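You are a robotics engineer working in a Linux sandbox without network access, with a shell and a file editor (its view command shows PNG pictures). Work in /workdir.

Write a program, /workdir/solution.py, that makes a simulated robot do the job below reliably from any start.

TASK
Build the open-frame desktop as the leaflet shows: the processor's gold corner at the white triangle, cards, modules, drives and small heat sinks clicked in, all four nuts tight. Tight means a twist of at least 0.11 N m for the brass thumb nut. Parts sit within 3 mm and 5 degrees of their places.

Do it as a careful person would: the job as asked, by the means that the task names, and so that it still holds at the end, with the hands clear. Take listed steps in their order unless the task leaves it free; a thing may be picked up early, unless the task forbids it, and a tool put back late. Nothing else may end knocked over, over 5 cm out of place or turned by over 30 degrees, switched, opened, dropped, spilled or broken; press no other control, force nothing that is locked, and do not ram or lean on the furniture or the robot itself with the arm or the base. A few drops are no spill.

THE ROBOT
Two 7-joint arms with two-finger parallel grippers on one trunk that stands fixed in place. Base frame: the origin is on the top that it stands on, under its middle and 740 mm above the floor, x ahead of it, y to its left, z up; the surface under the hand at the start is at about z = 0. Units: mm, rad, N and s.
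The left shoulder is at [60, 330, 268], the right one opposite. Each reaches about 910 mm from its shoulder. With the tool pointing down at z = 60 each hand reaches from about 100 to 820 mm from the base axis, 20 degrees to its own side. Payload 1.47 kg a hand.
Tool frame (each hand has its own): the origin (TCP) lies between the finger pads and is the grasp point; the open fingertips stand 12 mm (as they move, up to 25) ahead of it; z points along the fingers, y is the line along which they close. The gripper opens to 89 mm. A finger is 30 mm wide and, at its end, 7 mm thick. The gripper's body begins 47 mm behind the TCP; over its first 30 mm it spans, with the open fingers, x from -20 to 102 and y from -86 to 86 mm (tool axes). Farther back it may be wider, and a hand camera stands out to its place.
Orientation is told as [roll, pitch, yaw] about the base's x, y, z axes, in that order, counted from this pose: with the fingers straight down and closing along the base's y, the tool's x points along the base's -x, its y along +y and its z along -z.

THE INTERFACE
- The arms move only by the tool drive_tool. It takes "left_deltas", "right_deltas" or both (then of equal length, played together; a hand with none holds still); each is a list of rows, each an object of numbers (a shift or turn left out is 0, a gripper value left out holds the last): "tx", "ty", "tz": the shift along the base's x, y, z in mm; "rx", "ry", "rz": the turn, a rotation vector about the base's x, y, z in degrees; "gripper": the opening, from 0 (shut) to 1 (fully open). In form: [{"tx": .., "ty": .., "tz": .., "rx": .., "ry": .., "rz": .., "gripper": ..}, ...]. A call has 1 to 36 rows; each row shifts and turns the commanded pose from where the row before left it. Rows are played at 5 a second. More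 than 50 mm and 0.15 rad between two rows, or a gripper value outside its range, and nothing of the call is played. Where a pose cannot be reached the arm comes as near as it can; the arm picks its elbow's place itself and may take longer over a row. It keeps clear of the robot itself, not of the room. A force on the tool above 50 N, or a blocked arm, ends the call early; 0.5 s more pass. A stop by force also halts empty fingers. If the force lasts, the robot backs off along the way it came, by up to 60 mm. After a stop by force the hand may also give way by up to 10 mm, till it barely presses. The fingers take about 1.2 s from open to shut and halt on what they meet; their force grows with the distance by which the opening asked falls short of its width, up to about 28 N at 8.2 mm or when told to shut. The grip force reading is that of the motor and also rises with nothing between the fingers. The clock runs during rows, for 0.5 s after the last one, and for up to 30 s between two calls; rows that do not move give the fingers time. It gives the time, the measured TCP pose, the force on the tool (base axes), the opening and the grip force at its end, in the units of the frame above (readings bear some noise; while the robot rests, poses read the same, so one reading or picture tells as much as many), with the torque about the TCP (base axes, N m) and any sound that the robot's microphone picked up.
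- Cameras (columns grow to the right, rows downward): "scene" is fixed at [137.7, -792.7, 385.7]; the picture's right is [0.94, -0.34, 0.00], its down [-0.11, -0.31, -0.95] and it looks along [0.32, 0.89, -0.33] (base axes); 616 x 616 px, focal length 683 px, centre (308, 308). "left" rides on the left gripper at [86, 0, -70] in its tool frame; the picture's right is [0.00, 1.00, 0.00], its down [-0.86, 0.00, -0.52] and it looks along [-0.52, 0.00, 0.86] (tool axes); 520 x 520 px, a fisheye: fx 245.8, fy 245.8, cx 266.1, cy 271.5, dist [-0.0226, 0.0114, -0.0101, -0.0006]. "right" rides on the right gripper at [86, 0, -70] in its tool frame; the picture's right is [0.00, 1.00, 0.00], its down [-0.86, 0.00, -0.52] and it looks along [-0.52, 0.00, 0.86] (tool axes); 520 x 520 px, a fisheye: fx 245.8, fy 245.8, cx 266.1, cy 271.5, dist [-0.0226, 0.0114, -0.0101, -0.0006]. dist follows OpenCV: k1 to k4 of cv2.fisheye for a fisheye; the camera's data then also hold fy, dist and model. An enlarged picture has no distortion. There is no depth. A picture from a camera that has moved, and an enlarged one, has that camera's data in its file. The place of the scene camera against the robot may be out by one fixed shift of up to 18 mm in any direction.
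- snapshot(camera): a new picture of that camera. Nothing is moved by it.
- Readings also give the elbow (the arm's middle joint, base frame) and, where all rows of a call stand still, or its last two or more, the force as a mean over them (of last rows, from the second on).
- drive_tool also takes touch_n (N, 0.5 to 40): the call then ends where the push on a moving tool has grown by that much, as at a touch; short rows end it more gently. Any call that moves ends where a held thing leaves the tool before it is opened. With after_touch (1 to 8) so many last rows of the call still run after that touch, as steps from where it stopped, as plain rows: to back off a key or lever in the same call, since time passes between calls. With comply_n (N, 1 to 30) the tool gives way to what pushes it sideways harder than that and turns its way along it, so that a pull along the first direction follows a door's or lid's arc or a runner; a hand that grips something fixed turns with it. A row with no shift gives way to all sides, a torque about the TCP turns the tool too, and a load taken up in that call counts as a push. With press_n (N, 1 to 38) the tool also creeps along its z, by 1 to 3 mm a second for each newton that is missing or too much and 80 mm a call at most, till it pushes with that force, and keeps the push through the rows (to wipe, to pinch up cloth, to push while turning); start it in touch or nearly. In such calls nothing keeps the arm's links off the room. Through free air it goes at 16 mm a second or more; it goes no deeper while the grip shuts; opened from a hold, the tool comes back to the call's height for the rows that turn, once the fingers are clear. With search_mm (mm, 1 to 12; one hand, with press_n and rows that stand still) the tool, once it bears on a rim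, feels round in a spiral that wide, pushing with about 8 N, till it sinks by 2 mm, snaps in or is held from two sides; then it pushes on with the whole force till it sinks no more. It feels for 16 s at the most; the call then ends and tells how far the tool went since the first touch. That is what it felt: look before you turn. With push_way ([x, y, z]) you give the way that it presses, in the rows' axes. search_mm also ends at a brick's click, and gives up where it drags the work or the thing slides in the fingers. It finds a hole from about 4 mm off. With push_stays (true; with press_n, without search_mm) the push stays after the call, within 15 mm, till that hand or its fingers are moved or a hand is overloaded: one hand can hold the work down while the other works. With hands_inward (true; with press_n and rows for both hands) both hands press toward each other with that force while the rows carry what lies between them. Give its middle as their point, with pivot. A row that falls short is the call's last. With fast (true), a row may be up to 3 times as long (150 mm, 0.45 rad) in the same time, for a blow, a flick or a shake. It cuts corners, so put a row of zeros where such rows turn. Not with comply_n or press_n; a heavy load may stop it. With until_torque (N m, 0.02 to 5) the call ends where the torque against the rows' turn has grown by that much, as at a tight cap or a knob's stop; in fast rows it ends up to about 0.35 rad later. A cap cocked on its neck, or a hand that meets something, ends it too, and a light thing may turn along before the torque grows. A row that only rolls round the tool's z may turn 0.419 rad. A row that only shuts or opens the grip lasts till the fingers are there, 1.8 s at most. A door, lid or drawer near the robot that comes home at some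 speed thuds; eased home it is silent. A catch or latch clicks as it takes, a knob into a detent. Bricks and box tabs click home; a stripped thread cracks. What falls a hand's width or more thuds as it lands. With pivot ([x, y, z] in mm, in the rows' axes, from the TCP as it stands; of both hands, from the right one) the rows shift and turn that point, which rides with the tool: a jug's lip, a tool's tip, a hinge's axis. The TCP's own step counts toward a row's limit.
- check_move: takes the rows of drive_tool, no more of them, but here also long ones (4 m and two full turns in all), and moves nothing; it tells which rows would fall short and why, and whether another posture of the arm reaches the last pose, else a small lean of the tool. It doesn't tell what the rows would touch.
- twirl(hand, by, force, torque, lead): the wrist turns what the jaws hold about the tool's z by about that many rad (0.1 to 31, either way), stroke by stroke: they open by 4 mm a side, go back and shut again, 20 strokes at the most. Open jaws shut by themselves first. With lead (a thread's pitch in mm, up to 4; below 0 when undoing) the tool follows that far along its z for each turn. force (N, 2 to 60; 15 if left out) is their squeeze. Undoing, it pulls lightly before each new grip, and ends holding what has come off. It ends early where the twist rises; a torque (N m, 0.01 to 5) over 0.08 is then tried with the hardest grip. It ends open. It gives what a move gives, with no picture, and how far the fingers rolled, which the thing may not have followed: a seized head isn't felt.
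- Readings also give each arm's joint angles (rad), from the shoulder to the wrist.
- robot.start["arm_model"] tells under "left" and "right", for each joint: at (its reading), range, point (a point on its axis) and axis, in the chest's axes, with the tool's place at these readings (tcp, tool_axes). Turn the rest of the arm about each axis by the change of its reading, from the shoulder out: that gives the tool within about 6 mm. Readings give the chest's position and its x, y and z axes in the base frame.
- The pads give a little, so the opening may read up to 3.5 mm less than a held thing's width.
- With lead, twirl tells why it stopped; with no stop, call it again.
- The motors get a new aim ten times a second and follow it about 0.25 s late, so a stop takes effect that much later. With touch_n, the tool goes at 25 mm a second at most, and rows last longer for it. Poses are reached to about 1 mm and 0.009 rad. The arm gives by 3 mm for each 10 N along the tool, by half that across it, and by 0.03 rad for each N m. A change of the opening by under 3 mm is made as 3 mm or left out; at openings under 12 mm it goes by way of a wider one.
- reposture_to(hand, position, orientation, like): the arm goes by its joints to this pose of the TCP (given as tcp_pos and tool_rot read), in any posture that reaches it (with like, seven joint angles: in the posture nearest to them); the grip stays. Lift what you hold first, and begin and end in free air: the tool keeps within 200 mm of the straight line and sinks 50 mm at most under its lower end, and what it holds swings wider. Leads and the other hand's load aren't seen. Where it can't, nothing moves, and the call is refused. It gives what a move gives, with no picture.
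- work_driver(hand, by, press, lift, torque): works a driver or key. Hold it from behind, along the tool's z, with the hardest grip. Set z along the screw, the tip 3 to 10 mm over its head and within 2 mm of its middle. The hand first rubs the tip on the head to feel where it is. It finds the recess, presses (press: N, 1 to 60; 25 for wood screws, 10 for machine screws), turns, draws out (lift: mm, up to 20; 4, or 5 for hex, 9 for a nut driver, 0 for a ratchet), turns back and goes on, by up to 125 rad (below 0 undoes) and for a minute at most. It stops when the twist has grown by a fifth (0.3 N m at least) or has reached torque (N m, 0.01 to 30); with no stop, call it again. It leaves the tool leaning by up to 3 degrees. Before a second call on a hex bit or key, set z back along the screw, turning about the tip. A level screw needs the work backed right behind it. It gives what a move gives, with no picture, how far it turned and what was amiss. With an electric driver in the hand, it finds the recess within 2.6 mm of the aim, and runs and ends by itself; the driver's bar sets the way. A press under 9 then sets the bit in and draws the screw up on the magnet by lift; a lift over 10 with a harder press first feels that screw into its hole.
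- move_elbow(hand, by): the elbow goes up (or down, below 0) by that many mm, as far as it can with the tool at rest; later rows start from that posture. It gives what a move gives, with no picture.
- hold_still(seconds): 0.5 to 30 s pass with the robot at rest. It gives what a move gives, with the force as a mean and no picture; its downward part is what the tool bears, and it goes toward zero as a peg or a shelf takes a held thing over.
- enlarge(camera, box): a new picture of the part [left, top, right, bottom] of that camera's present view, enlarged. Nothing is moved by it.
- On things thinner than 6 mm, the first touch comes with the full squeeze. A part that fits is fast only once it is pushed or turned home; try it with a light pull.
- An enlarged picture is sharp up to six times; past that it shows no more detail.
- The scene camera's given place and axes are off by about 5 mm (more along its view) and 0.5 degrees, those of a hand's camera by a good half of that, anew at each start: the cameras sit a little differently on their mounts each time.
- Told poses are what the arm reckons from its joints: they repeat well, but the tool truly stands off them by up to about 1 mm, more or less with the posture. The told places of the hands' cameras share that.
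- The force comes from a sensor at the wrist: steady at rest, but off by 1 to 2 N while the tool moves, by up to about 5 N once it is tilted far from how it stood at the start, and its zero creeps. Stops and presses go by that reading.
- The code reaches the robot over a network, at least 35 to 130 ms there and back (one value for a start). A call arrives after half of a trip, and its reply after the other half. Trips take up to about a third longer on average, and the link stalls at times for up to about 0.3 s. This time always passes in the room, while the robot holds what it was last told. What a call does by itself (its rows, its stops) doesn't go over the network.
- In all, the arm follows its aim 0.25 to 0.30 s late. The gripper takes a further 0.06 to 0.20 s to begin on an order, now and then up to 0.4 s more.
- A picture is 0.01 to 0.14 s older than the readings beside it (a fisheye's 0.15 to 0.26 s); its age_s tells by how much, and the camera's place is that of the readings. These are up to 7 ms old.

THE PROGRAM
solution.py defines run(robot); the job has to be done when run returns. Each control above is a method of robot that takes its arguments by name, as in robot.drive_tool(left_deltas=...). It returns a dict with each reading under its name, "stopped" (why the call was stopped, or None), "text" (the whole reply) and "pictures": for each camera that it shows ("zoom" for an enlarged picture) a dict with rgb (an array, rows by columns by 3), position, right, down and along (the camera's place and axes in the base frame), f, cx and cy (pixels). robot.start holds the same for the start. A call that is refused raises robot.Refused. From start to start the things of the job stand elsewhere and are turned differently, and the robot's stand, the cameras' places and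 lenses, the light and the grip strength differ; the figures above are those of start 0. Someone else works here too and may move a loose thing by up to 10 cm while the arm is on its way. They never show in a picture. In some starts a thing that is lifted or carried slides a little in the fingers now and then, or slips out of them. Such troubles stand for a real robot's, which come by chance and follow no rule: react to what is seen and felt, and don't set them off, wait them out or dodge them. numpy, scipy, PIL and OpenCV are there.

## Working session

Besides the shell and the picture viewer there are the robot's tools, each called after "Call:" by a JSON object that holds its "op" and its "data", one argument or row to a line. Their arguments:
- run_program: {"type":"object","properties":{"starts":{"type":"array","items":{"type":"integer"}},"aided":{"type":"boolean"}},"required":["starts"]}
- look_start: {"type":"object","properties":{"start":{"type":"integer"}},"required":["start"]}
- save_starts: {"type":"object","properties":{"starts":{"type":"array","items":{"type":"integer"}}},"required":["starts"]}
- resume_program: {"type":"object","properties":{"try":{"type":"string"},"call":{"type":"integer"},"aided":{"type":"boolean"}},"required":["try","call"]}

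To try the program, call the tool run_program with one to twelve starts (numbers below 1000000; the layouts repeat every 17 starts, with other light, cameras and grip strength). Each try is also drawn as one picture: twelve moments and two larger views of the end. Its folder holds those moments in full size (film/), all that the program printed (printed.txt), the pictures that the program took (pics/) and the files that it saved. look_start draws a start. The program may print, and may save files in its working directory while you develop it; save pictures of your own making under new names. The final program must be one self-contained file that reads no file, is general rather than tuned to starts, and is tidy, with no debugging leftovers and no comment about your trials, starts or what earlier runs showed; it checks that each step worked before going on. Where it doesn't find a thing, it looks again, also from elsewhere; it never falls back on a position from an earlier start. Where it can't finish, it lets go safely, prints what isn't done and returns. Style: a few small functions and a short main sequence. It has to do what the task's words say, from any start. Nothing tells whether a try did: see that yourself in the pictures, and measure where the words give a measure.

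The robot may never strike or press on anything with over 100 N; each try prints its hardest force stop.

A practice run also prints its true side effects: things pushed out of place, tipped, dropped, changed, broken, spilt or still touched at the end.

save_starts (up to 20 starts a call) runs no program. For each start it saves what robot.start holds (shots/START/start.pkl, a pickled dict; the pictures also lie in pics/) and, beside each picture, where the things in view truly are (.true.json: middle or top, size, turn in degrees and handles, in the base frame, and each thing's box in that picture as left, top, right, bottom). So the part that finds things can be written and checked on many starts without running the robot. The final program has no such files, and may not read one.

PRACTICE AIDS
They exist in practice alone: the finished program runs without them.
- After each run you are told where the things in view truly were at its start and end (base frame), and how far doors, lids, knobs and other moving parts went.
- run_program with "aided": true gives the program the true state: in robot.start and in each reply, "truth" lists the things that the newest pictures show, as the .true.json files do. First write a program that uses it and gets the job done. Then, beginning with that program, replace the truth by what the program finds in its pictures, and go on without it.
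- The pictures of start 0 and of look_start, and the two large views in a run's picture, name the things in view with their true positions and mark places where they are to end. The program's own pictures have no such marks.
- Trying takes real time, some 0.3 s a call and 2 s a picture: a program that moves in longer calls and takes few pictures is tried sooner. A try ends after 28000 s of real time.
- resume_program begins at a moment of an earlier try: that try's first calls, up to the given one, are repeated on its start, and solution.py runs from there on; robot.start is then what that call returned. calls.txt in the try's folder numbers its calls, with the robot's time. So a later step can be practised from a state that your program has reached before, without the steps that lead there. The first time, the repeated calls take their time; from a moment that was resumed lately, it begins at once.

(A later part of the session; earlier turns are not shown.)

Call:
{"op": "run_program", "data": {
  "starts": [92,93,94,95,96,97,98,99,100,101,102,103]
}}

```text
start 92: the program ran to its end; ended at 1177 s after 746 calls; force stops 0; side effects: none; picture: runs/032_start92/film.png
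truly, at the start (base frame, mm): computer frame middle [328.0, 122.0, 40.0], turned -86.0 degrees; processor middle [365.0, -185.0, 20.0], turned -82.0 degrees; processor cooler middle [268.0, -265.0, 13.0], turned -93.0 degrees; cooler fan middle [48.0, -107.0, 8.0], turned 56.0 degrees; network card middle [267.0, 553.0, 12.0], turned 70.0 degrees; graphics card middle [406.0, 443.0, 11.0], turned -25.0 degrees; memory stick middle [295.0, 409.0, 26.0], turned -90.0 degrees; memory stick middle [295.0, 365.0, 26.0], turned -90.0 degrees; teal disk drive middle [467.0, -303.0, 61.0], turned -82.0 degrees; orange disk drive middle [423.0, -310.0, 61.0], turned -82.0 degrees; purple disk drive middle [378.0, -316.0, 61.0], turned -82.0 degrees; power module middle [550.0, -180.0, 7.0], turned 15.0 degrees; flash module middle [441.0, -184.0, 30.0], turned -82.0 degrees; coin cell middle [433.0, -140.0, 18.0], turned -82.0 degrees; chipset heat sink middle [122.0, -262.0, 7.0], turned -95.0 degrees; regulator heat sink middle [240.0, -344.0, 8.0], turned 104.0 degrees
truly, at the end (base frame, mm): computer frame middle [328.0, 122.0, 40.0], turned -86.0 degrees; processor middle [365.0, -185.0, 20.0], turned -82.0 degrees; processor cooler middle [268.0, -265.0, 13.0], turned -93.0 degrees; cooler fan middle [48.0, -107.0, 8.0], turned 56.0 degrees; network card middle [380.0, 282.0, 60.0], turned -86.0 degrees; graphics card middle [365.0, 236.0, 60.0], turned -87.0 degrees; memory stick middle [295.0, 409.0, 26.0], turned -90.0 degrees; memory stick middle [357.0, 63.0, 42.0], turned -86.0 degrees; teal disk drive middle [467.0, -303.0, 61.0], turned -82.0 degrees; orange disk drive middle [423.0, -310.0, 61.0], turned -82.0 degrees; purple disk drive middle [396.0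, -5.0, 71.0], turned 94.0 degrees; power module middle [243.0, 61.0, 45.0], turned -87.0 degrees; flash module middle [235.0, 194.0, 46.0], turned -86.0 degrees; coin cell middle [433.0, -140.0, 18.0], turned -82.0 degrees; chipset heat sink middle [122.0, -262.0, 7.0], turned -95.0 degrees; regulator heat sink middle [240.0, -344.0, 8.0], turned 104.0 degrees

start 93: the program ran to its end; ended at 754 s after 453 calls; force stops 0; side effects: none; picture: runs/032_start93/film.png
truly, at the start (base frame, mm): computer frame middle [376.0, 218.0, 40.0], turned -93.0 degrees; processor middle [505.0, -57.0, 20.0], turned -101.0 degrees; processor cooler middle [129.0, -163.0, 13.0], turned -44.0 degrees; cooler fan middle [136.0, 76.0, 8.0], turned 162.0 degrees; network card middle [138.0, 582.0, 13.0], turned 118.0 degrees; graphics card middle [239.0, 561.0, 44.0], turned -62.0 degrees; memory stick middle [262.0, 520.0, 26.0], turned -62.0 degrees; memory stick middle [283.0, 481.0, 26.0], turned -62.0 degrees; teal disk drive middle [563.0, -203.0, 61.0], turned -101.0 degrees; orange disk drive middle [519.0, -194.0, 61.0], turned -101.0 degrees; purple disk drive middle [474.0, -186.0, 61.0], turned -101.0 degrees; power module middle [563.0, -125.0, 29.0], turned -101.0 degrees; flash module middle [577.0, -82.0, 30.0], turned -101.0 degrees; chipset heat sink middle [397.0, -201.0, 7.0], turned 23.0 degrees; regulator heat sink middle [268.0, -181.0, 8.0], turned 108.0 degrees; brass thumb nut middle [127.0, -10.0, 6.0], turned -107.0 degrees
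truly, at the end (base frame, mm): computer frame middle [375.0, 217.0, 40.0], turned -93.0 degrees; processor middle [505.0, -57.0, 20.0], turned -101.0 degrees; processor cooler middle [129.0, -163.0, 13.0], turned -44.0 degrees; cooler fan middle [136.0, 76.0, 8.0], turned 162.0 degrees; network card middle [445.0, 370.0, 60.0], turned -93.0 degrees; graphics card middle [425.0, 327.0, 60.0], turned -93.0 degrees; memory stick middle [263.0, 519.0, 26.0], turned -62.0 degrees; memory stick middle [397.0, 156.0, 42.0], turned -93.0 degrees; teal disk drive middle [563.0, -203.0, 61.0], turned -101.0 degrees; orange disk drive middle [518.0, -195.0, 61.0], turned -101.0 degrees; purple disk drive middle [474.0, -186.0, 61.0], turned -101.0 degrees; power module middle [284.0, 166.0, 45.0], turned -93.0 degrees; flash module middle [291.0, 300.0, 46.0], turned -94.0 degrees; chipset heat sink middle [288.0, 226.0, 29.0], turned 87.0 degrees; regulator heat sink middle [268.0, -181.0, 8.0], turned 108.0 degrees; brass thumb nut middle [127.0, -10.0, 6.0], turned -107.0 degrees

start 94: the program ran to its end; ended at 1255 s after 844 calls; force stops 0; side effects: none; picture: runs/032_start94/film.png
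truly, at the start (base frame, mm): computer frame middle [329.0, 121.0, 40.0], turned -83.0 degrees; processor middle [430.0, -145.0, 20.0], turned -90.0 degrees; processor cooler middle [114.0, -135.0, 13.0], turned 9.0 degrees; cooler fan middle [239.0, -125.0, 8.0], turned -82.0 degrees; network card middle [386.0, 515.0, 19.0], turned -55.0 degrees; graphics card middle [383.0, 450.0, 44.0], turned -88.0 degrees; memory stick middle [387.0, 402.0, 26.0], turned -87.0 degrees; memory stick middle [389.0, 359.0, 26.0], turned -87.0 degrees; teal disk drive middle [515.0, -277.0, 61.0], turned -90.0 degrees; orange disk drive middle [470.0, -277.0, 61.0], turned -90.0 degrees; purple disk drive middle [425.0, -277.0, 61.0], turned -90.0 degrees; power module middle [589.0, -184.0, 7.0], turned 4.0 degrees; flash module middle [505.0, -155.0, 30.0], turned -90.0 degrees; coin cell middle [504.0, -110.0, 18.0], turned -90.0 degrees; chipset heat sink middle [251.0, -304.0, 7.0], turned -73.0 degrees; regulator heat sink middle [316.0, -333.0, 8.0], turned 78.0 degrees
truly, at the end (base frame, mm): computer frame middle [329.0, 121.0, 40.0], turned -83.0 degrees; processor middle [434.0, -143.0, 20.0], turned -91.0 degrees; processor cooler middle [114.0, -135.0, 13.0], turned 9.0 degrees; cooler fan middle [239.0, -125.0, 8.0], turned -82.0 degrees; network card middle [371.0, 284.0, 60.0], turned -83.0 degrees; graphics card middle [358.0, 238.0, 60.0], turned -83.0 degrees; memory stick middle [387.0, 401.0, 26.0], turned -87.0 degrees; memory stick middle [361.0, 65.0, 42.0], turned -83.0 degrees; teal disk drive middle [516.0, -277.0, 61.0], turned -91.0 degrees; orange disk drive middle [471.0, -276.0, 61.0], turned -91.0 degrees; purple disk drive middle [426.0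, -275.0, 61.0], turned -91.0 degrees; power module middle [248.0, 55.0, 45.0], turned 97.0 degrees; flash module middle [232.0, 188.0, 46.0], turned -82.0 degrees; coin cell middle [539.0, -102.0, 16.0], turned -93.0 degrees; chipset heat sink middle [251.0, -304.0, 7.0], turned -73.0 degrees; regulator heat sink middle [316.0, -333.0, 8.0], turned 78.0 degrees
FAILED coin cell

start 95: the program ran to its end; ended at 628 s after 411 calls; force stops 0; side effects: none; picture: runs/032_start95/film.png
truly, at the start (base frame, mm): computer frame middle [299.0, 92.0, 40.0], turned -3.0 degrees; processor middle [426.0, -243.0, 20.0], turned -87.0 degrees; processor cooler middle [338.0, -158.0, 13.0], turned -78.0 degrees; cooler fan middle [470.0, -129.0, 8.0], turned -90.0 degrees; network card middle [427.0, 446.0, 44.0], turned -90.0 degrees; graphics card middle [412.0, 399.0, 44.0], turned -90.0 degrees; memory stick middle [413.0, 351.0, 26.0], turned -90.0 degrees; memory stick middle [413.0, 307.0, 26.0], turned -90.0 degrees; teal disk drive middle [518.0, -370.0, 61.0], turned -87.0 degrees; orange disk drive middle [473.0, -373.0, 61.0], turned -87.0 degrees; purple disk drive middle [428.0, -375.0, 61.0], turned -87.0 degrees; power module middle [499.0, -294.0, 29.0], turned -87.0 degrees; flash module middle [501.0, -249.0, 30.0], turned -87.0 degrees; coin cell middle [498.0, -204.0, 18.0], turned -87.0 degrees; chipset heat sink middle [186.0, -388.0, 7.0], turned -4.0 degrees; regulator heat sink middle [309.0, -335.0, 11.0], turned -63.0 degrees
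truly, at the end (base frame, mm): computer frame middle [298.0, 91.0, 40.0], turned -3.0 degrees; processor middle [426.0, -243.0, 20.0], turned -87.0 degrees; processor cooler middle [338.0, -158.0, 13.0], turned -78.0 degrees; cooler fan middle [470.0, -129.0, 8.0], turned -90.0 degrees; network card middle [146.0, 161.0, 60.0], turned -3.0 degrees; graphics card middle [189.0, 141.0, 60.0], turned -3.0 degrees; memory stick middle [413.0, 348.0, 26.0], turned -89.0 degrees; memory stick middle [360.0, 112.0, 42.0], turned 177.0 degrees; teal disk drive middle [518.0, -370.0, 61.0], turned -87.0 degrees; orange disk drive middle [473.0, -373.0, 61.0], turned -87.0 degrees; purple disk drive middle [428.0, -375.0, 61.0], turned -87.0 degrees; power module middle [349.0, 0.0, 45.0], turned 177.0 degrees; flash module middle [216.0, 7.0, 46.0], turned -3.0 degrees; coin cell middle [152.0, 10.0, 34.0], turned -3.0 degrees; chipset heat sink middle [186.0, -388.0, 7.0], turned -4.0 degrees; regulator heat sink middle [309.0, -335.0, 11.0], turned -63.0 degrees

start 96: the program ran to its end; ended at 645 s after 389 calls; force stops 0; side effects: none; picture: runs/032_start96/film.png
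truly, at the start (base frame, mm): computer frame middle [304.0, 192.0, 40.0], turned -87.0 degrees; processor middle [462.0, -116.0, 20.0], turned -111.0 degrees; processor cooler middle [96.0, -193.0, 13.0], turned 101.0 degrees; cooler fan middle [288.0, -96.0, 8.0], turned -54.0 degrees; network card middle [354.0, 571.0, 13.0], turned 22.0 degrees; graphics card middle [260.0, 520.0, 44.0], turned -95.0 degrees; memory stick middle [258.0, 473.0, 26.0], turned -95.0 degrees; memory stick middle [254.0, 429.0, 26.0], turned -95.0 degrees; teal disk drive middle [495.0, -270.0, 61.0], turned -111.0 degrees; orange disk drive middle [453.0, -254.0, 61.0], turned -111.0 degrees; purple disk drive middle [411.0, -237.0, 61.0], turned -111.0 degrees; power module middle [508.0, -192.0, 29.0], turned -111.0 degrees; flash module middle [529.0, -152.0, 30.0], turned -111.0 degrees; chipset heat sink middle [136.0, -268.0, 7.0], turned -62.0 degrees; regulator heat sink middle [323.0, -267.0, 11.0], turned -71.0 degrees; brass thumb nut middle [167.0, -76.0, 6.0], turned -91.0 degrees
truly, at the end (base frame, mm): computer frame middle [304.0, 192.0, 40.0], turned -87.0 degrees; processor middle [462.0, -116.0, 20.0], turned -111.0 degrees; processor cooler middle [96.0, -193.0, 13.0], turned 101.0 degrees; cooler fan middle [288.0, -96.0, 8.0], turned -54.0 degrees; network card middle [358.0, 351.0, 60.0], turned -87.0 degrees; graphics card middle [342.0, 306.0, 60.0], turned -88.0 degrees; memory stick middle [258.0, 471.0, 26.0], turned -94.0 degrees; memory stick middle [331.0, 133.0, 42.0], turned -87.0 degrees; teal disk drive middle [495.0, -269.0, 61.0], turned -111.0 degrees; orange disk drive middle [453.0, -253.0, 61.0], turned -111.0 degrees; purple disk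 drive middle [411.0, -237.0, 61.0], turned -111.0 degrees; power module middle [218.0, 132.0, 45.0], turned -87.0 degrees; flash module middle [212.0, 266.0, 46.0], turned -88.0 degrees; chipset heat sink middle [136.0, -268.0, 7.0], turned -62.0 degrees; regulator heat sink middle [323.0, -267.0, 11.0], turned -71.0 degrees; brass thumb nut middle [167.0, -76.0, 6.0], turned -91.0 degrees

start 97: the program ran to its end; ended at 683 s after 416 calls; force stops 0; side effects: none; picture: runs/032_start97/film.png
truly, at the start (base frame, mm): computer frame middle [292.0, 115.0, 40.0], turned 10.0 degrees; processor middle [437.0, -163.0, 20.0], turned -94.0 degrees; processor cooler middle [598.0, -244.0, 13.0], turned 3.0 degrees; cooler fan middle [293.0, -227.0, 8.0], turned 85.0 degrees; network card middle [527.0, 491.0, 8.0], turned -72.0 degrees; graphics card middle [252.0, 418.0, 44.0], turned -97.0 degrees; memory stick middle [248.0, 371.0, 26.0], turned -97.0 degrees; memory stick middle [243.0, 327.0, 26.0], turned -97.0 degrees; teal disk drive middle [513.0, -300.0, 61.0], turned -94.0 degrees; orange disk drive middle [468.0, -297.0, 61.0], turned -94.0 degrees; purple disk drive middle [424.0, -295.0, 61.0], turned -94.0 degrees; power module middle [503.0, -222.0, 29.0], turned -94.0 degrees; flash module middle [511.0, -178.0, 30.0], turned -94.0 degrees; chipset heat sink middle [146.0, -277.0, 7.0], turned -148.0 degrees; regulator heat sink middle [364.0, -256.0, 11.0], turned -74.0 degrees; brass thumb nut middle [209.0, -69.0, 6.0], turned -179.0 degrees
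truly, at the end (base frame, mm): computer frame middle [292.0, 115.0, 40.0], turned 10.0 degrees; processor middle [437.0, -163.0, 20.0], turned -94.0 degrees; processor cooler middle [598.0, -244.0, 13.0], turned 3.0 degrees; cooler fan middle [293.0, -227.0, 8.0], turned 85.0 degrees; network card middle [128.0, 149.0, 60.0], turned 10.0 degrees; graphics card middle [174.0, 139.0, 60.0], turned 10.0 degrees; memory stick middle [248.0, 370.0, 26.0], turned -97.0 degrees; memory stick middle [347.0, 150.0, 42.0], turned 10.0 degrees; teal disk drive middle [513.0, -300.0, 61.0], turned -94.0 degrees; orange disk drive middle [468.0, -298.0, 61.0], turned -94.0 degrees; purple disk drive middle [423.0, -295.0, 61.0], turned -94.0 degrees; power module middle [362.0, 38.0, 45.0], turned -170.0 degrees; flash module middle [230.0, 15.0, 46.0], turned -170.0 degrees; chipset heat sink middle [146.0, -277.0, 7.0], turned -148.0 degrees; regulator heat sink middle [364.0, -256.0, 11.0], turned -74.0 degrees; brass thumb nut middle [209.0, -69.0, 6.0], turned -179.0 degrees

start 98: the program ran to its end; ended at 671 s after 434 calls; force stops 0; side effects: none; picture: runs/032_start98/film.png
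truly, at the start (base frame, mm): computer frame middle [310.0, 138.0, 40.0], turned 86.0 degrees; processor middle [451.0, -178.0, 20.0], turned -78.0 degrees; processor cooler middle [176.0, -115.0, 13.0], turned 41.0 degrees; cooler fan middle [330.0, -200.0, 8.0], turned -95.0 degrees; network card middle [393.0, 555.0, 11.0], turned 90.0 degrees; graphics card middle [343.0, 457.0, 44.0], turned -90.0 degrees; memory stick middle [345.0, 409.0, 26.0], turned -90.0 degrees; memory stick middle [345.0, 365.0, 26.0], turned -90.0 degrees; teal disk drive middle [561.0, -290.0, 61.0], turned -78.0 degrees; orange disk drive middle [517.0, -299.0, 61.0], turned -78.0 degrees; purple disk drive middle [473.0, -308.0, 61.0], turned -78.0 degrees; power module middle [579.0, -197.0, 9.0], turned 12.0 degrees; flash module middle [526.0, -173.0, 30.0], turned -78.0 degrees; coin cell middle [516.0, -129.0, 18.0], turned -78.0 degrees; chipset heat sink middle [152.0, -294.0, 7.0], turned -36.0 degrees; regulator heat sink middle [217.0, -319.0, 8.0], turned 96.0 degrees
truly, at the end (base frame, mm): computer frame middle [309.0, 138.0, 40.0], turned 86.0 degrees; processor middle [450.0, -178.0, 20.0], turned -78.0 degrees; processor cooler middle [176.0, -115.0, 13.0], turned 41.0 degrees; cooler fan middle [330.0, -200.0, 8.0], turned -95.0 degrees; network card middle [238.0, -13.0, 60.0], turned 86.0 degrees; graphics card middle [259.0, 29.0, 60.0], turned 86.0 degrees; memory stick middle [345.0, 408.0, 26.0], turned -90.0 degrees; memory stick middle [289.0, 200.0, 42.0], turned -94.0 degrees; teal disk drive middle [561.0, -290.0, 61.0], turned -78.0 degrees; orange disk drive middle [516.0, -299.0, 61.0], turned -78.0 degrees; purple disk drive middle [258.0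, 273.0, 71.0], turned 87.0 degrees; power module middle [400.0, 188.0, 46.0], turned -94.0 degrees; flash module middle [392.0, 54.0, 46.0], turned -93.0 degrees; coin cell middle [516.0, -129.0, 18.0], turned -78.0 degrees; chipset heat sink middle [152.0, -294.0, 7.0], turned -36.0 degrees; regulator heat sink middle [217.0, -319.0, 8.0], turned 96.0 degrees

start 99: the program ran to its end; ended at 740 s after 467 calls; force stops 0; side effects: none; picture: runs/032_start99/film.png
truly, at the start (base frame, mm): computer frame middle [338.0, 96.0, 40.0], turned -91.0 degrees; processor middle [380.0, -195.0, 20.0], turned -90.0 degrees; processor cooler middle [107.0, 20.0, 13.0], turned -168.0 degrees; cooler fan middle [157.0, -201.0, 8.0], turned -57.0 degrees; network card middle [367.0, 457.0, 12.0], turned 1.0 degrees; graphics card middle [274.0, 408.0, 44.0], turned -89.0 degrees; memory stick middle [277.0, 360.0, 26.0], turned -89.0 degrees; memory stick middle [278.0, 316.0, 26.0], turned -89.0 degrees; teal disk drive middle [465.0, -327.0, 61.0], turned -90.0 degrees; orange disk drive middle [420.0, -327.0, 61.0], turned -90.0 degrees; purple disk drive middle [375.0, -327.0, 61.0], turned -90.0 degrees; power module middle [540.0, -201.0, 7.0], turned 141.0 degrees; flash module middle [455.0, -205.0, 30.0], turned -90.0 degrees; coin cell middle [454.0, -160.0, 18.0], turned -90.0 degrees; chipset heat sink middle [191.0, -323.0, 7.0], turned -119.0 degrees; regulator heat sink middle [287.0, -362.0, 8.0], turned -59.0 degrees
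truly, at the end (base frame, mm): computer frame middle [338.0, 96.0, 40.0], turned -91.0 degrees; processor middle [380.0, -196.0, 20.0], turned -90.0 degrees; processor cooler middle [107.0, 20.0, 13.0], turned -168.0 degrees; cooler fan middle [157.0, -201.0, 8.0], turned -57.0 degrees; network card middle [401.0, 251.0, 60.0], turned -91.0 degrees; graphics card middle [383.0, 207.0, 60.0], turned -91.0 degrees; memory stick middle [277.0, 360.0, 26.0], turned -89.0 degrees; memory stick middle [362.0, 36.0, 42.0], turned -91.0 degrees; teal disk drive middle [464.0, -328.0, 61.0], turned -90.0 degrees; orange disk drive middle [419.0, -328.0, 61.0], turned -90.0 degrees; purple disk drive middle [396.0, -36.0, 71.0], turned 89.0 degrees; power module middle [249.0, 41.0, 45.0], turned -91.0 degrees; flash module middle [251.0, 175.0, 46.0], turned -91.0 degrees; coin cell middle [454.0, -161.0, 18.0], turned -90.0 degrees; chipset heat sink middle [191.0, -323.0, 7.0], turned -119.0 degrees; regulator heat sink middle [287.0, -362.0, 8.0], turned -59.0 degrees

start 100: the program ran to its end; ended at 896 s after 583 calls; force stops 0; side effects: none; picture: runs/032_start100/film.png
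truly, at the start (base frame, mm): computer frame middle [370.0, 135.0, 40.0], turned -88.0 degrees; processor middle [483.0, -163.0, 20.0], turned -95.0 degrees; processor cooler middle [317.0, -106.0, 13.0], turned 41.0 degrees; cooler fan middle [171.0, -306.0, 8.0], turned -108.0 degrees; network card middle [398.0, 512.0, 40.0], turned 178.0 degrees; graphics card middle [463.0, 464.0, 11.0], turned -5.0 degrees; memory stick middle [337.0, 413.0, 26.0], turned -95.0 degrees; memory stick middle [333.0, 369.0, 26.0], turned -95.0 degrees; teal disk drive middle [556.0, -302.0, 61.0], turned -95.0 degrees; orange disk drive middle [511.0, -298.0, 61.0], turned -95.0 degrees; purple disk drive middle [466.0, -294.0, 61.0], turned -95.0 degrees; power module middle [548.0, -224.0, 29.0], turned -95.0 degrees; flash module middle [557.0, -180.0, 30.0], turned -95.0 degrees; coin cell middle [560.0, -135.0, 18.0], turned -95.0 degrees; chipset heat sink middle [276.0, -308.0, 7.0], turned 75.0 degrees; regulator heat sink middle [354.0, -294.0, 8.0], turned -61.0 degrees
truly, at the end (base frame, mm): computer frame middle [370.0, 135.0, 40.0], turned -88.0 degrees; processor middle [483.0, -163.0, 20.0], turned -95.0 degrees; processor cooler middle [317.0, -106.0, 13.0], turned 41.0 degrees; cooler fan middle [171.0, -306.0, 8.0], turned -108.0 degrees; network card middle [427.0, 293.0, 60.0], turned -88.0 degrees; graphics card middle [410.0, 248.0, 60.0], turned -88.0 degrees; memory stick middle [337.0, 413.0, 26.0], turned -95.0 degrees; memory stick middle [397.0, 76.0, 42.0], turned -88.0 degrees; teal disk drive middle [556.0, -302.0, 61.0], turned -95.0 degrees; orange disk drive middle [511.0, -298.0, 61.0], turned -95.0 degrees; purple disk drive middle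 [466.0, -294.0, 61.0], turned -95.0 degrees; power module middle [283.0, 76.0, 46.0], turned -89.0 degrees; flash module middle [280.0, 210.0, 46.0], turned -89.0 degrees; coin cell middle [560.0, -135.0, 18.0], turned -95.0 degrees; chipset heat sink middle [276.0, -308.0, 7.0], turned 75.0 degrees; regulator heat sink middle [354.0, -294.0, 8.0], turned -61.0 degrees

start 101: the program ran to its end; ended at 1272 s after 867 calls; force stops 0; side effects: none; picture: runs/032_start101/film.png
truly, at the start (base frame, mm): computer frame middle [386.0, 144.0, 40.0], turned -90.0 degrees; processor middle [445.0, -160.0, 20.0], turned -92.0 degrees; processor cooler middle [313.0, -99.0, 13.0], turned 176.0 degrees; cooler fan middle [317.0, -205.0, 8.0], turned -65.0 degrees; network card middle [362.0, 547.0, 8.0], turned -57.0 degrees; graphics card middle [526.0, 479.0, 8.0], turned -117.0 degrees; memory stick middle [345.0, 409.0, 26.0], turned -90.0 degrees; memory stick middle [345.0, 365.0, 26.0], turned -90.0 degrees; teal disk drive middle [525.0, -295.0, 61.0], turned -92.0 degrees; orange disk drive middle [480.0, -293.0, 61.0], turned -92.0 degrees; purple disk drive middle [435.0, -292.0, 61.0], turned -92.0 degrees; power module middle [513.0, -218.0, 29.0], turned -92.0 degrees; flash module middle [519.0, -173.0, 30.0], turned -92.0 degrees; chipset heat sink middle [213.0, -175.0, 7.0], turned -137.0 degrees; regulator heat sink middle [271.0, -341.0, 8.0], turned 124.0 degrees; brass thumb nut middle [90.0, 8.0, 6.0], turned 3.0 degrees
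truly, at the end (base frame, mm): computer frame middle [396.0, 150.0, 40.0], turned -87.0 degrees; processor middle [445.0, -159.0, 20.0], turned -93.0 degrees; processor cooler middle [313.0, -99.0, 13.0], turned 176.0 degrees; cooler fan middle [317.0, -205.0, 8.0], turned -65.0 degrees; network card middle [450.0, 308.0, 60.0], turned -87.0 degrees; graphics card middle [434.0, 264.0, 60.0], turned -87.0 degrees; memory stick middle [345.0, 408.0, 26.0], turned -90.0 degrees; memory stick middle [424.0, 91.0, 43.0], turned 93.0 degrees; teal disk drive middle [522.0, -295.0, 61.0], turned -93.0 degrees; orange disk drive middle [477.0, -292.0, 61.0], turned -93.0 degrees; purple disk drive middle [432.0, -289.0, 61.0], turned -93.0 degrees; power module middle [310.0, 90.0, 45.0], turned -87.0 degrees; flash module middle [304.0, 224.0, 46.0], turned -87.0 degrees; chipset heat sink middle [213.0, -175.0, 7.0], turned -137.0 degrees; regulator heat sink middle [271.0, -341.0, 8.0], turned 124.0 degrees; brass thumb nut middle [90.0, 8.0, 6.0], turned 3.0 degrees
FAILED memory stick

start 102: the program ran to its end; ended at 764 s after 458 calls; force stops 0; side effects: none; picture: runs/032_start102/film.png
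truly, at the start (base frame, mm): computer frame middle [381.0, 117.0, 40.0], turned -89.0 degrees; processor middle [445.0, -188.0, 20.0], turned -96.0 degrees; processor cooler middle [129.0, 39.0, 13.0], turned -136.0 degrees; cooler fan middle [125.0, -197.0, 8.0], turned -49.0 degrees; network card middle [368.0, 556.0, 11.0], turned 95.0 degrees; graphics card middle [343.0, 457.0, 44.0], turned -90.0 degrees; memory stick middle [345.0, 409.0, 26.0], turned -90.0 degrees; memory stick middle [345.0, 365.0, 26.0], turned -90.0 degrees; teal disk drive middle [516.0, -328.0, 61.0], turned -96.0 degrees; orange disk drive middle [472.0, -323.0, 61.0], turned -96.0 degrees; purple disk drive middle [427.0, -319.0, 61.0], turned -96.0 degrees; power module middle [561.0, -247.0, 11.0], turned -26.0 degrees; flash module middle [519.0, -205.0, 30.0], turned -96.0 degrees; coin cell middle [522.0, -161.0, 18.0], turned -96.0 degrees; chipset heat sink middle [302.0, -256.0, 7.0], turned -180.0 degrees; regulator heat sink middle [346.0, -322.0, 8.0], turned -111.0 degrees
truly, at the end (base frame, mm): computer frame middle [378.0, 119.0, 40.0], turned -90.0 degrees; processor middle [444.0, -188.0, 20.0], turned -96.0 degrees; processor cooler middle [129.0, 39.0, 13.0], turned -136.0 degrees; cooler fan middle [125.0, -197.0, 8.0], turned -49.0 degrees; network card middle [440.0, 274.0, 60.0], turned -90.0 degrees; graphics card middle [422.0, 231.0, 60.0], turned -90.0 degrees; memory stick middle [344.0, 408.0, 26.0], turned -90.0 degrees; memory stick middle [402.0, 59.0, 42.0], turned -90.0 degrees; teal disk drive middle [516.0, -327.0, 61.0], turned -96.0 degrees; orange disk drive middle [471.0, -323.0, 61.0], turned -96.0 degrees; purple disk drive middle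 [427.0, -318.0, 61.0], turned -96.0 degrees; power module middle [288.0, 64.0, 46.0], turned 89.0 degrees; flash module middle [290.0, 198.0, 46.0], turned 90.0 degrees; coin cell middle [521.0, -160.0, 18.0], turned -96.0 degrees; chipset heat sink middle [302.0, -256.0, 7.0], turned -180.0 degrees; regulator heat sink middle [346.0, -322.0, 8.0], turned -111.0 degrees

start 103: the program ran to its end; ended at 942 s after 547 calls; force stops 0; side effects: none; picture: runs/032_start103/film.png
truly, at the start (base frame, mm): computer frame middle [380.0, 247.0, 40.0], turned -90.0 degrees; processor middle [441.0, -79.0, 20.0], turned -87.0 degrees; processor cooler middle [247.0, -5.0, 13.0], turned 91.0 degrees; cooler fan middle [91.0, -208.0, 8.0], turned 38.0 degrees; network card middle [381.0, 667.0, 8.0], turned 173.0 degrees; graphics card middle [478.0, 550.0, 8.0], turned 98.0 degrees; memory stick middle [345.0, 509.0, 26.0], turned -90.0 degrees; memory stick middle [345.0, 465.0, 26.0], turned -90.0 degrees; teal disk drive middle [534.0, -206.0, 61.0], turned -87.0 degrees; orange disk drive middle [489.0, -209.0, 61.0], turned -87.0 degrees; purple disk drive middle [444.0, -211.0, 61.0], turned -87.0 degrees; power module middle [515.0, -130.0, 29.0], turned -87.0 degrees; flash module middle [517.0, -85.0, 30.0], turned -87.0 degrees; coin cell middle [513.0, -40.0, 18.0], turned -87.0 degrees; chipset heat sink middle [285.0, -138.0, 7.0], turned -155.0 degrees; regulator heat sink middle [234.0, -248.0, 8.0], turned 177.0 degrees
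truly, at the end (base frame, mm): computer frame middle [380.0, 246.0, 40.0], turned -90.0 degrees; processor middle [441.0, -79.0, 20.0], turned -87.0 degrees; processor cooler middle [247.0, -5.0, 13.0], turned 91.0 degrees; cooler fan middle [91.0, -208.0, 8.0], turned 38.0 degrees; network card middle [441.0, 402.0, 60.0], turned -90.0 degrees; graphics card middle [423.0, 358.0, 60.0], turned -90.0 degrees; memory stick middle [345.0, 509.0, 26.0], turned -90.0 degrees; memory stick middle [405.0, 186.0, 42.0], turned 90.0 degrees; teal disk drive middle [534.0, -206.0, 61.0], turned -87.0 degrees; orange disk drive middle [489.0, -209.0, 61.0], turned -87.0 degrees; purple disk drive middle [444.0, -211.0, 61.0], turned -87.0 degrees; power module middle [291.0, 189.0, 46.0], turned -90.0 degrees; flash module middle [292.0, 323.0, 46.0], turned -91.0 degrees; coin cell middle [513.0, -40.0, 18.0], turned -87.0 degrees; chipset heat sink middle [285.0, -138.0, 7.0], turned -155.0 degrees; regulator heat sink middle [234.0, -248.0, 8.0], turned 177.0 degrees
```

```bash
cd /workdir; python3 lg.py 032 | sed -E 's/ [hfT]\.[0-9]+:[0-9.]+//g' | cut -c1-420
```

```text
## 032_start100
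9 memory  @92 S22q.57 L[6.6] **lay** {laid} S22q.37 R[36.0,6.6] z5.9 z0.0 <snap> z-1.9
11 power  @182 S22q.34 R[52.0] z8.6 z4.0 <snap> z0.0
12 flash  @219 S22q.43 L[6.2] z6.1 z3.9 ~ z-0.3 <snap> z-1.4
15 graphi @259 S22q.20 S22q.18 S600q.71 S22q.65 L[47.7,15.4] **carry** {slipped out} S22q.73 L[47.7,15.4] z9.0 z-0.1 W2 z-0.6 <snap> PT
14 networ @433 S22q.40 L[10.6] z9.0 z0.5 W1 z10.0 z-4.7 W1 {has missed its slot} z9.1 z-1.2 W1 z10.0 z5.5 ~ z-3.9 W1 {has missed its slot} z8.6 z-0.9 <snap> z-3.8 !R {processor, chipset heat sink, regulator }
## 032_start101
9 memory  @93 S22q.44 L[6.6] **lay** {laid} S22q.50 R[36.0,6.6] {fingers missed} S22q.24 S600q.33 S22q.38 R[36.0,6.6] z5.7 z0.7 W1 z7.0 z-5.9 W1 {has missed its slot} z6.0 z-0.8 W0 {has missed its slot} z35.8 {has moved in fingers} S22q.44 R[36.0,6.6] z5.4 z2.2 ~ z0.5 GAVEUP {RESULT False}
11 power  @415 S22q.30 R[52.0] **lift** {slipped out} S22q.30 R[52.0] z9.6 z4.8 ~ z2.4 % z2.1 % z1.1 <snap> z-0.9
12 flash  @484 S22q.36 L[6.2] {sticks} S22q.42 R[22.8] z6.7 z0.1 <snap> z-1.5
14 networ @547 S22q.63 L[1.0,1.6] z9.3 z-0.1 <snap> z-2.7
15 graphi @618 S22q.63 L[47.7,15.4] z9.8 z3.3 ~ z0.4 W1 z10.0 z-5.9 W1 {has missed its slot} z8.8 z-6.6 W0 {has missed its slot} z8.8 z-8.5 W1 {has missed its slot} S22q.57 L[62.0,15.4] z9.8 z-4.1 <snap> z-5.1 {processor, chipset heat sink, regulator }
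## 032_start102
9 memory  @92 S22q.56 L[6.6] **carry** {slipped out} S22q.39 L[6.6] z6.0 z-0.7 <snap> z-2.1
11 power  @155 S22q.66 R[52.0,13.0] z9.3 z5.1 ~ z4.3 z4.5 % z2.7 z2.6 % z2.1 ~ z2.4 % z2.3 {does not go in} z8.8 z5.1 ~ z4.2 z4.3 % z2.6 z2.3 % z2.0 z2.1 ~ z2.4 % z2.1 z2.2 <snap> z-0.4
12 flash  @252 S22q.35 L[6.2] **lay** {laid} S22q.73 L[22.8,6.2] z6.7 z-1.0 <snap> z-2.1
14 networ @344 S22q.46 L[22.5,10.6] z8.9 z-0.3 <snap> z-2.4
15 graphi @415 S22q.73 L[15.4] z9.2 z-0.8 <snap> z-2.8 {processor, chipset heat sink, regulator }
## 032_start103
9 memory  @92 S22q.49 L[6.6] **carry** <thud> {slipped out} S22q.26 L[36.0,6.6] {fingers missed} S22q.24 R[36.0,6.6] {fingers missed} S22q.21 S600q.27 S22q.36 L[36.0,6.6] z6.4 z0.2 <snap> z-1.4
11 power  @282 S22q.36 R[52.0] z9.4 z5.0 ~ z4.3 z4.4 % z3.0 z2.6 % z2.2 ~ z2.2 % z2.0 z2.1 <snap> z-0.8
12 flash  @335 S22q.42 L[6.2] z5.8 z0.5 <snap> z-0.6
14 networ @375 S22q.60 L[22.5,24.0] **lay** {laid} S22q.43 R[22.5,10.6] z9.2 z0.1 <snap> z-2.8
15 graphi @469 S22q.71 L[47.7,15.4,15.4] z9.0 z-0.4 <snap> z-2.3 {processor, chipset heat sink, regulator }
## 032_start92
9 memory  @93 S22q.68 L[6.6] z6.1 z-1.0 <snap> z-2.6
11 power  @132 S22q.65 L[42.0,52.0] {fingers missed} S22q.00 S22q.00 S600q.63 S22q.69 R[42.0,52.0] z8.8 z4.2 ~ z3.1 % z2.2 % z1.8 <snap> z-0.8
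12 flash  @280 S22q.52 R[6.2] z6.7 z0.2 <snap> z-1.3
14 networ @324 S22q.60 L[22.5,10.6] z9.3 z2.8 ~ z-0.8 <snap> z-3.1
15 graphi @391 S22q.64 L[47.7,15.4] **lay** {laid} S22q.74 L[47.7,15.4] z8.9 z-0.6 W0 {has missed its slot} z8.5 z-0.6 W2 z-3.5 <snap> PT
18 purple @554 S22q.56 R[11.6] **carry** <thud> {slipped out} S22q.18 S600q.21 S22q.28 S600q.13 S22q.23 R[11.6] z23.5 z20.8 ~ z1.4 z1.5 <snap> z-0.1 {processor, chipset heat sink, regulator }
## 032_start93
1 chipset @99 S22q.67 L[34.0] **lift** {slipped out} S22q.56 L[34.0] z6.2 z2.8 ~ z1.0 z0.3 <snap> PT
9 memory  @183 S22q.56 L[6.6] z5.9 z-0.7 <snap> z-2.1
11 power  @224 S22q.31 R[52.0] z9.3 z4.5 ~ z2.2 % z1.7 z0.6 <snap> z-1.4
12 flash  @269 S22q.51 L[6.2] z6.5 z4.8 <snap> z0.3
14 networ @310 S22q.42 L[24.0] z9.2 z1.0 <snap> z-2.7
15 graphi @354 S22q.69 L[15.4] **lay** {laid} S22q.35 R[62.0,15.4] z9.0 z-1.3 <snap> z-2.3 {processor, regulator heat sink, processo}
## 032_start94
9 memory  @93 S22q.53 L[6.6] z6.8 z-0.2 <snap> z-1.5
11 power  @132 S22q.75 R[42.0,52.0] **lay** {laid} S22q.74 R[42.0,52.0] z8.7 z4.0 ~ z0.1 <snap> z-1.9
12 flash  @225 S22q.54 R[6.2] z6.7 z0.5 <snap> z-0.7
13 coin c @264 S22q.43 R[3.2] **carry** <thud> {slipped out} S22q.27 R[3.2] {fingers missed} S22q.24 L[3.2] {fingers missed} S22q.15 S600q.40 S22q.34 R[20.0] {fingers missed} S22q.17 S600q.63 S22q.40 L[20.0,20.0] {is no longer where it was} S22q.22 S600q.24 S22q.32 GAVEUP {RESULT False}
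15 graphi @585 S22q.68 L[15.4] z9.0 z4.1 ~ z0.3 <snap> z-2.5
14 networ @628 S22q.68 L[62.0,1.6] z8.9 z4.6 ~ z2.7 {does not go in} z9.4 z5.9 ~ z3.2 z3.1 {does not go in} z9.5 z5.3 ~ z3.2 z3.1 W2 z-1.5 !758 t1127 dr1.18, -0.02, 1.11, -0.29] E [168.0, -105.0, 429.0] <thud> PF PF {is not home} S22q.44 L[22.5,10.6] z9.3 z-0.7 <snap> z-2.7 {processor, chipset heat sink, regulator }
## 032_start95
9 memory  @98 S22q.57 L[6.6] z6.8 z-1.2 <snap> z-2.5
11 power  @136 S22q.38 R[52.0] z9.1 z5.3 ~ z3.5 % z3.1 z3.3 % z2.8 z2.9 ~ z2.4 % z2.3 z2.0 <snap> PT
12 flash  @203 S22q.50 R[6.2] z6.5 z4.0 <snap> z-0.2
13 coin c @240 S22q.25 R[3.2] z9.0 z1.0 <snap> z-0.7
14 networ @272 S22q.36 L[10.6] z9.0 z-0.1 <snap> z-1.6
15 graphi @317 S22q.68 L[15.4] **lay** {laid} S22q.59 R[62.0,15.4] z8.7 z-0.7 <snap> z-2.5 {processor, chipset heat sink, regulator }
## 032_start96
9 memory  @93 S22q.54 L[6.6] z6.2 z-1.6 <snap> z-5.2
11 power  @133 S22q.44 R[52.0] z8.4 z4.3 ~ z1.8 <snap> z-2.4
12 flash  @178 S22q.45 R[6.2] z6.1 z1.8 ~ z-1.0 <snap> z-2.1
13 coin c @214 S22q.33 R[3.2] z9.0 z2.3 <snap> z-2.1 z-2.2
15 graphi @247 S22q.67 L[15.4] z9.2 z-0.6 <snap> z-2.6
14 networ @290 S22q.58 L[38.0,10.6] **lay** {laid} S22q.65 L[22.5,1.6] !R z9.4 z0.2 <snap> z-2.2 {processor, chipset heat sink, regulator }
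## 032_start97
9 memory  @90 S22q.49 R[6.6] z6.1 z-0.7 <snap> z-2.6
11 power  @134 S22q.37 R[52.0] **carry** <thud> {slipped out} S22q.25 R[52.0] z9.1 z7.0 ~ z3.3 % z2.9 z2.3 <snap> z0.4 z-0.2
12 flash  @202 S22q.49 L[6.2] z6.4 z2.5 <snap> z-0.5
14 networ @239 S22q.52 L[24.0,1.6] !257 t436 drild thing left the tool; the commanded pose is no'} {slipped out} S22q.61 L[24.0,1.6] **lay** {laid} S22q.55 L[22.5,10.6] z9.0 z0.1 <snap> z-2.8
15 graphi @353 S22q.59 L[15.4,15.4] z9.0 z-1.1 <snap> z-2.3 {processor, chipset heat sink, regulator }
## 032_start98
9 memory  @88 S22q.47 L[6.6] z6.2 z1.3 <snap> z-0.3
11 power  @125 S22q.71 R[52.0,13.0] **lift** {slipped out} S22q.85 R[52.0,13.0] z9.3 z5.6 ~ z3.4 % z2.4 % z1.9 z2.0 <snap> z0.0
12 flash  @214 S22q.44 R[6.2] z6.4 z3.9 <snap> z-0.3
14 networ @251 S22q.53 L[22.5,10.6] z9.5 z-0.1 <snap> z-1.4
15 graphi @317 S22q.65 L[15.4] z9.0 z-0.3 <snap> z-1.9
18 purple @361 S22q.43 R[11.6] **lay** {laid} S22q.41 R[11.6] z23.7 z18.4 ~ z0.7 z0.8 <snap> z-0.4 {processor, chipset heat sink, regulator }
## 032_start99
9 memory  @100 S22q.41 R[6.6] z6.6 z0.2 <snap> z-1.2
11 power  @142 S22q.70 L[42.0,52.0] **lift** {slipped out} S22q.73 R[42.0,52.0] {fingers missed} S22q.60 R[42.0,52.0] z8.8 z7.1 ~ z2.2 z2.1 % z0.3 <snap> z-0.6
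12 flash  @250 S22q.36 R[6.2] z6.4 z4.2 <snap> z-0.2
15 graphi @290 S22q.55 L[15.4] z8.9 z0.8 <snap> z-0.8
14 networ @333 S22q.53 L[24.0,1.6] z9.1 z1.6 <snap> z-0.1
18 purple @396 S22q.37 R[11.6] **lay** {laid} S22q.40 L[11.6] z23.1 z1.3 <snap> z-0.5 {processor, chipset heat sink, regulator }
```

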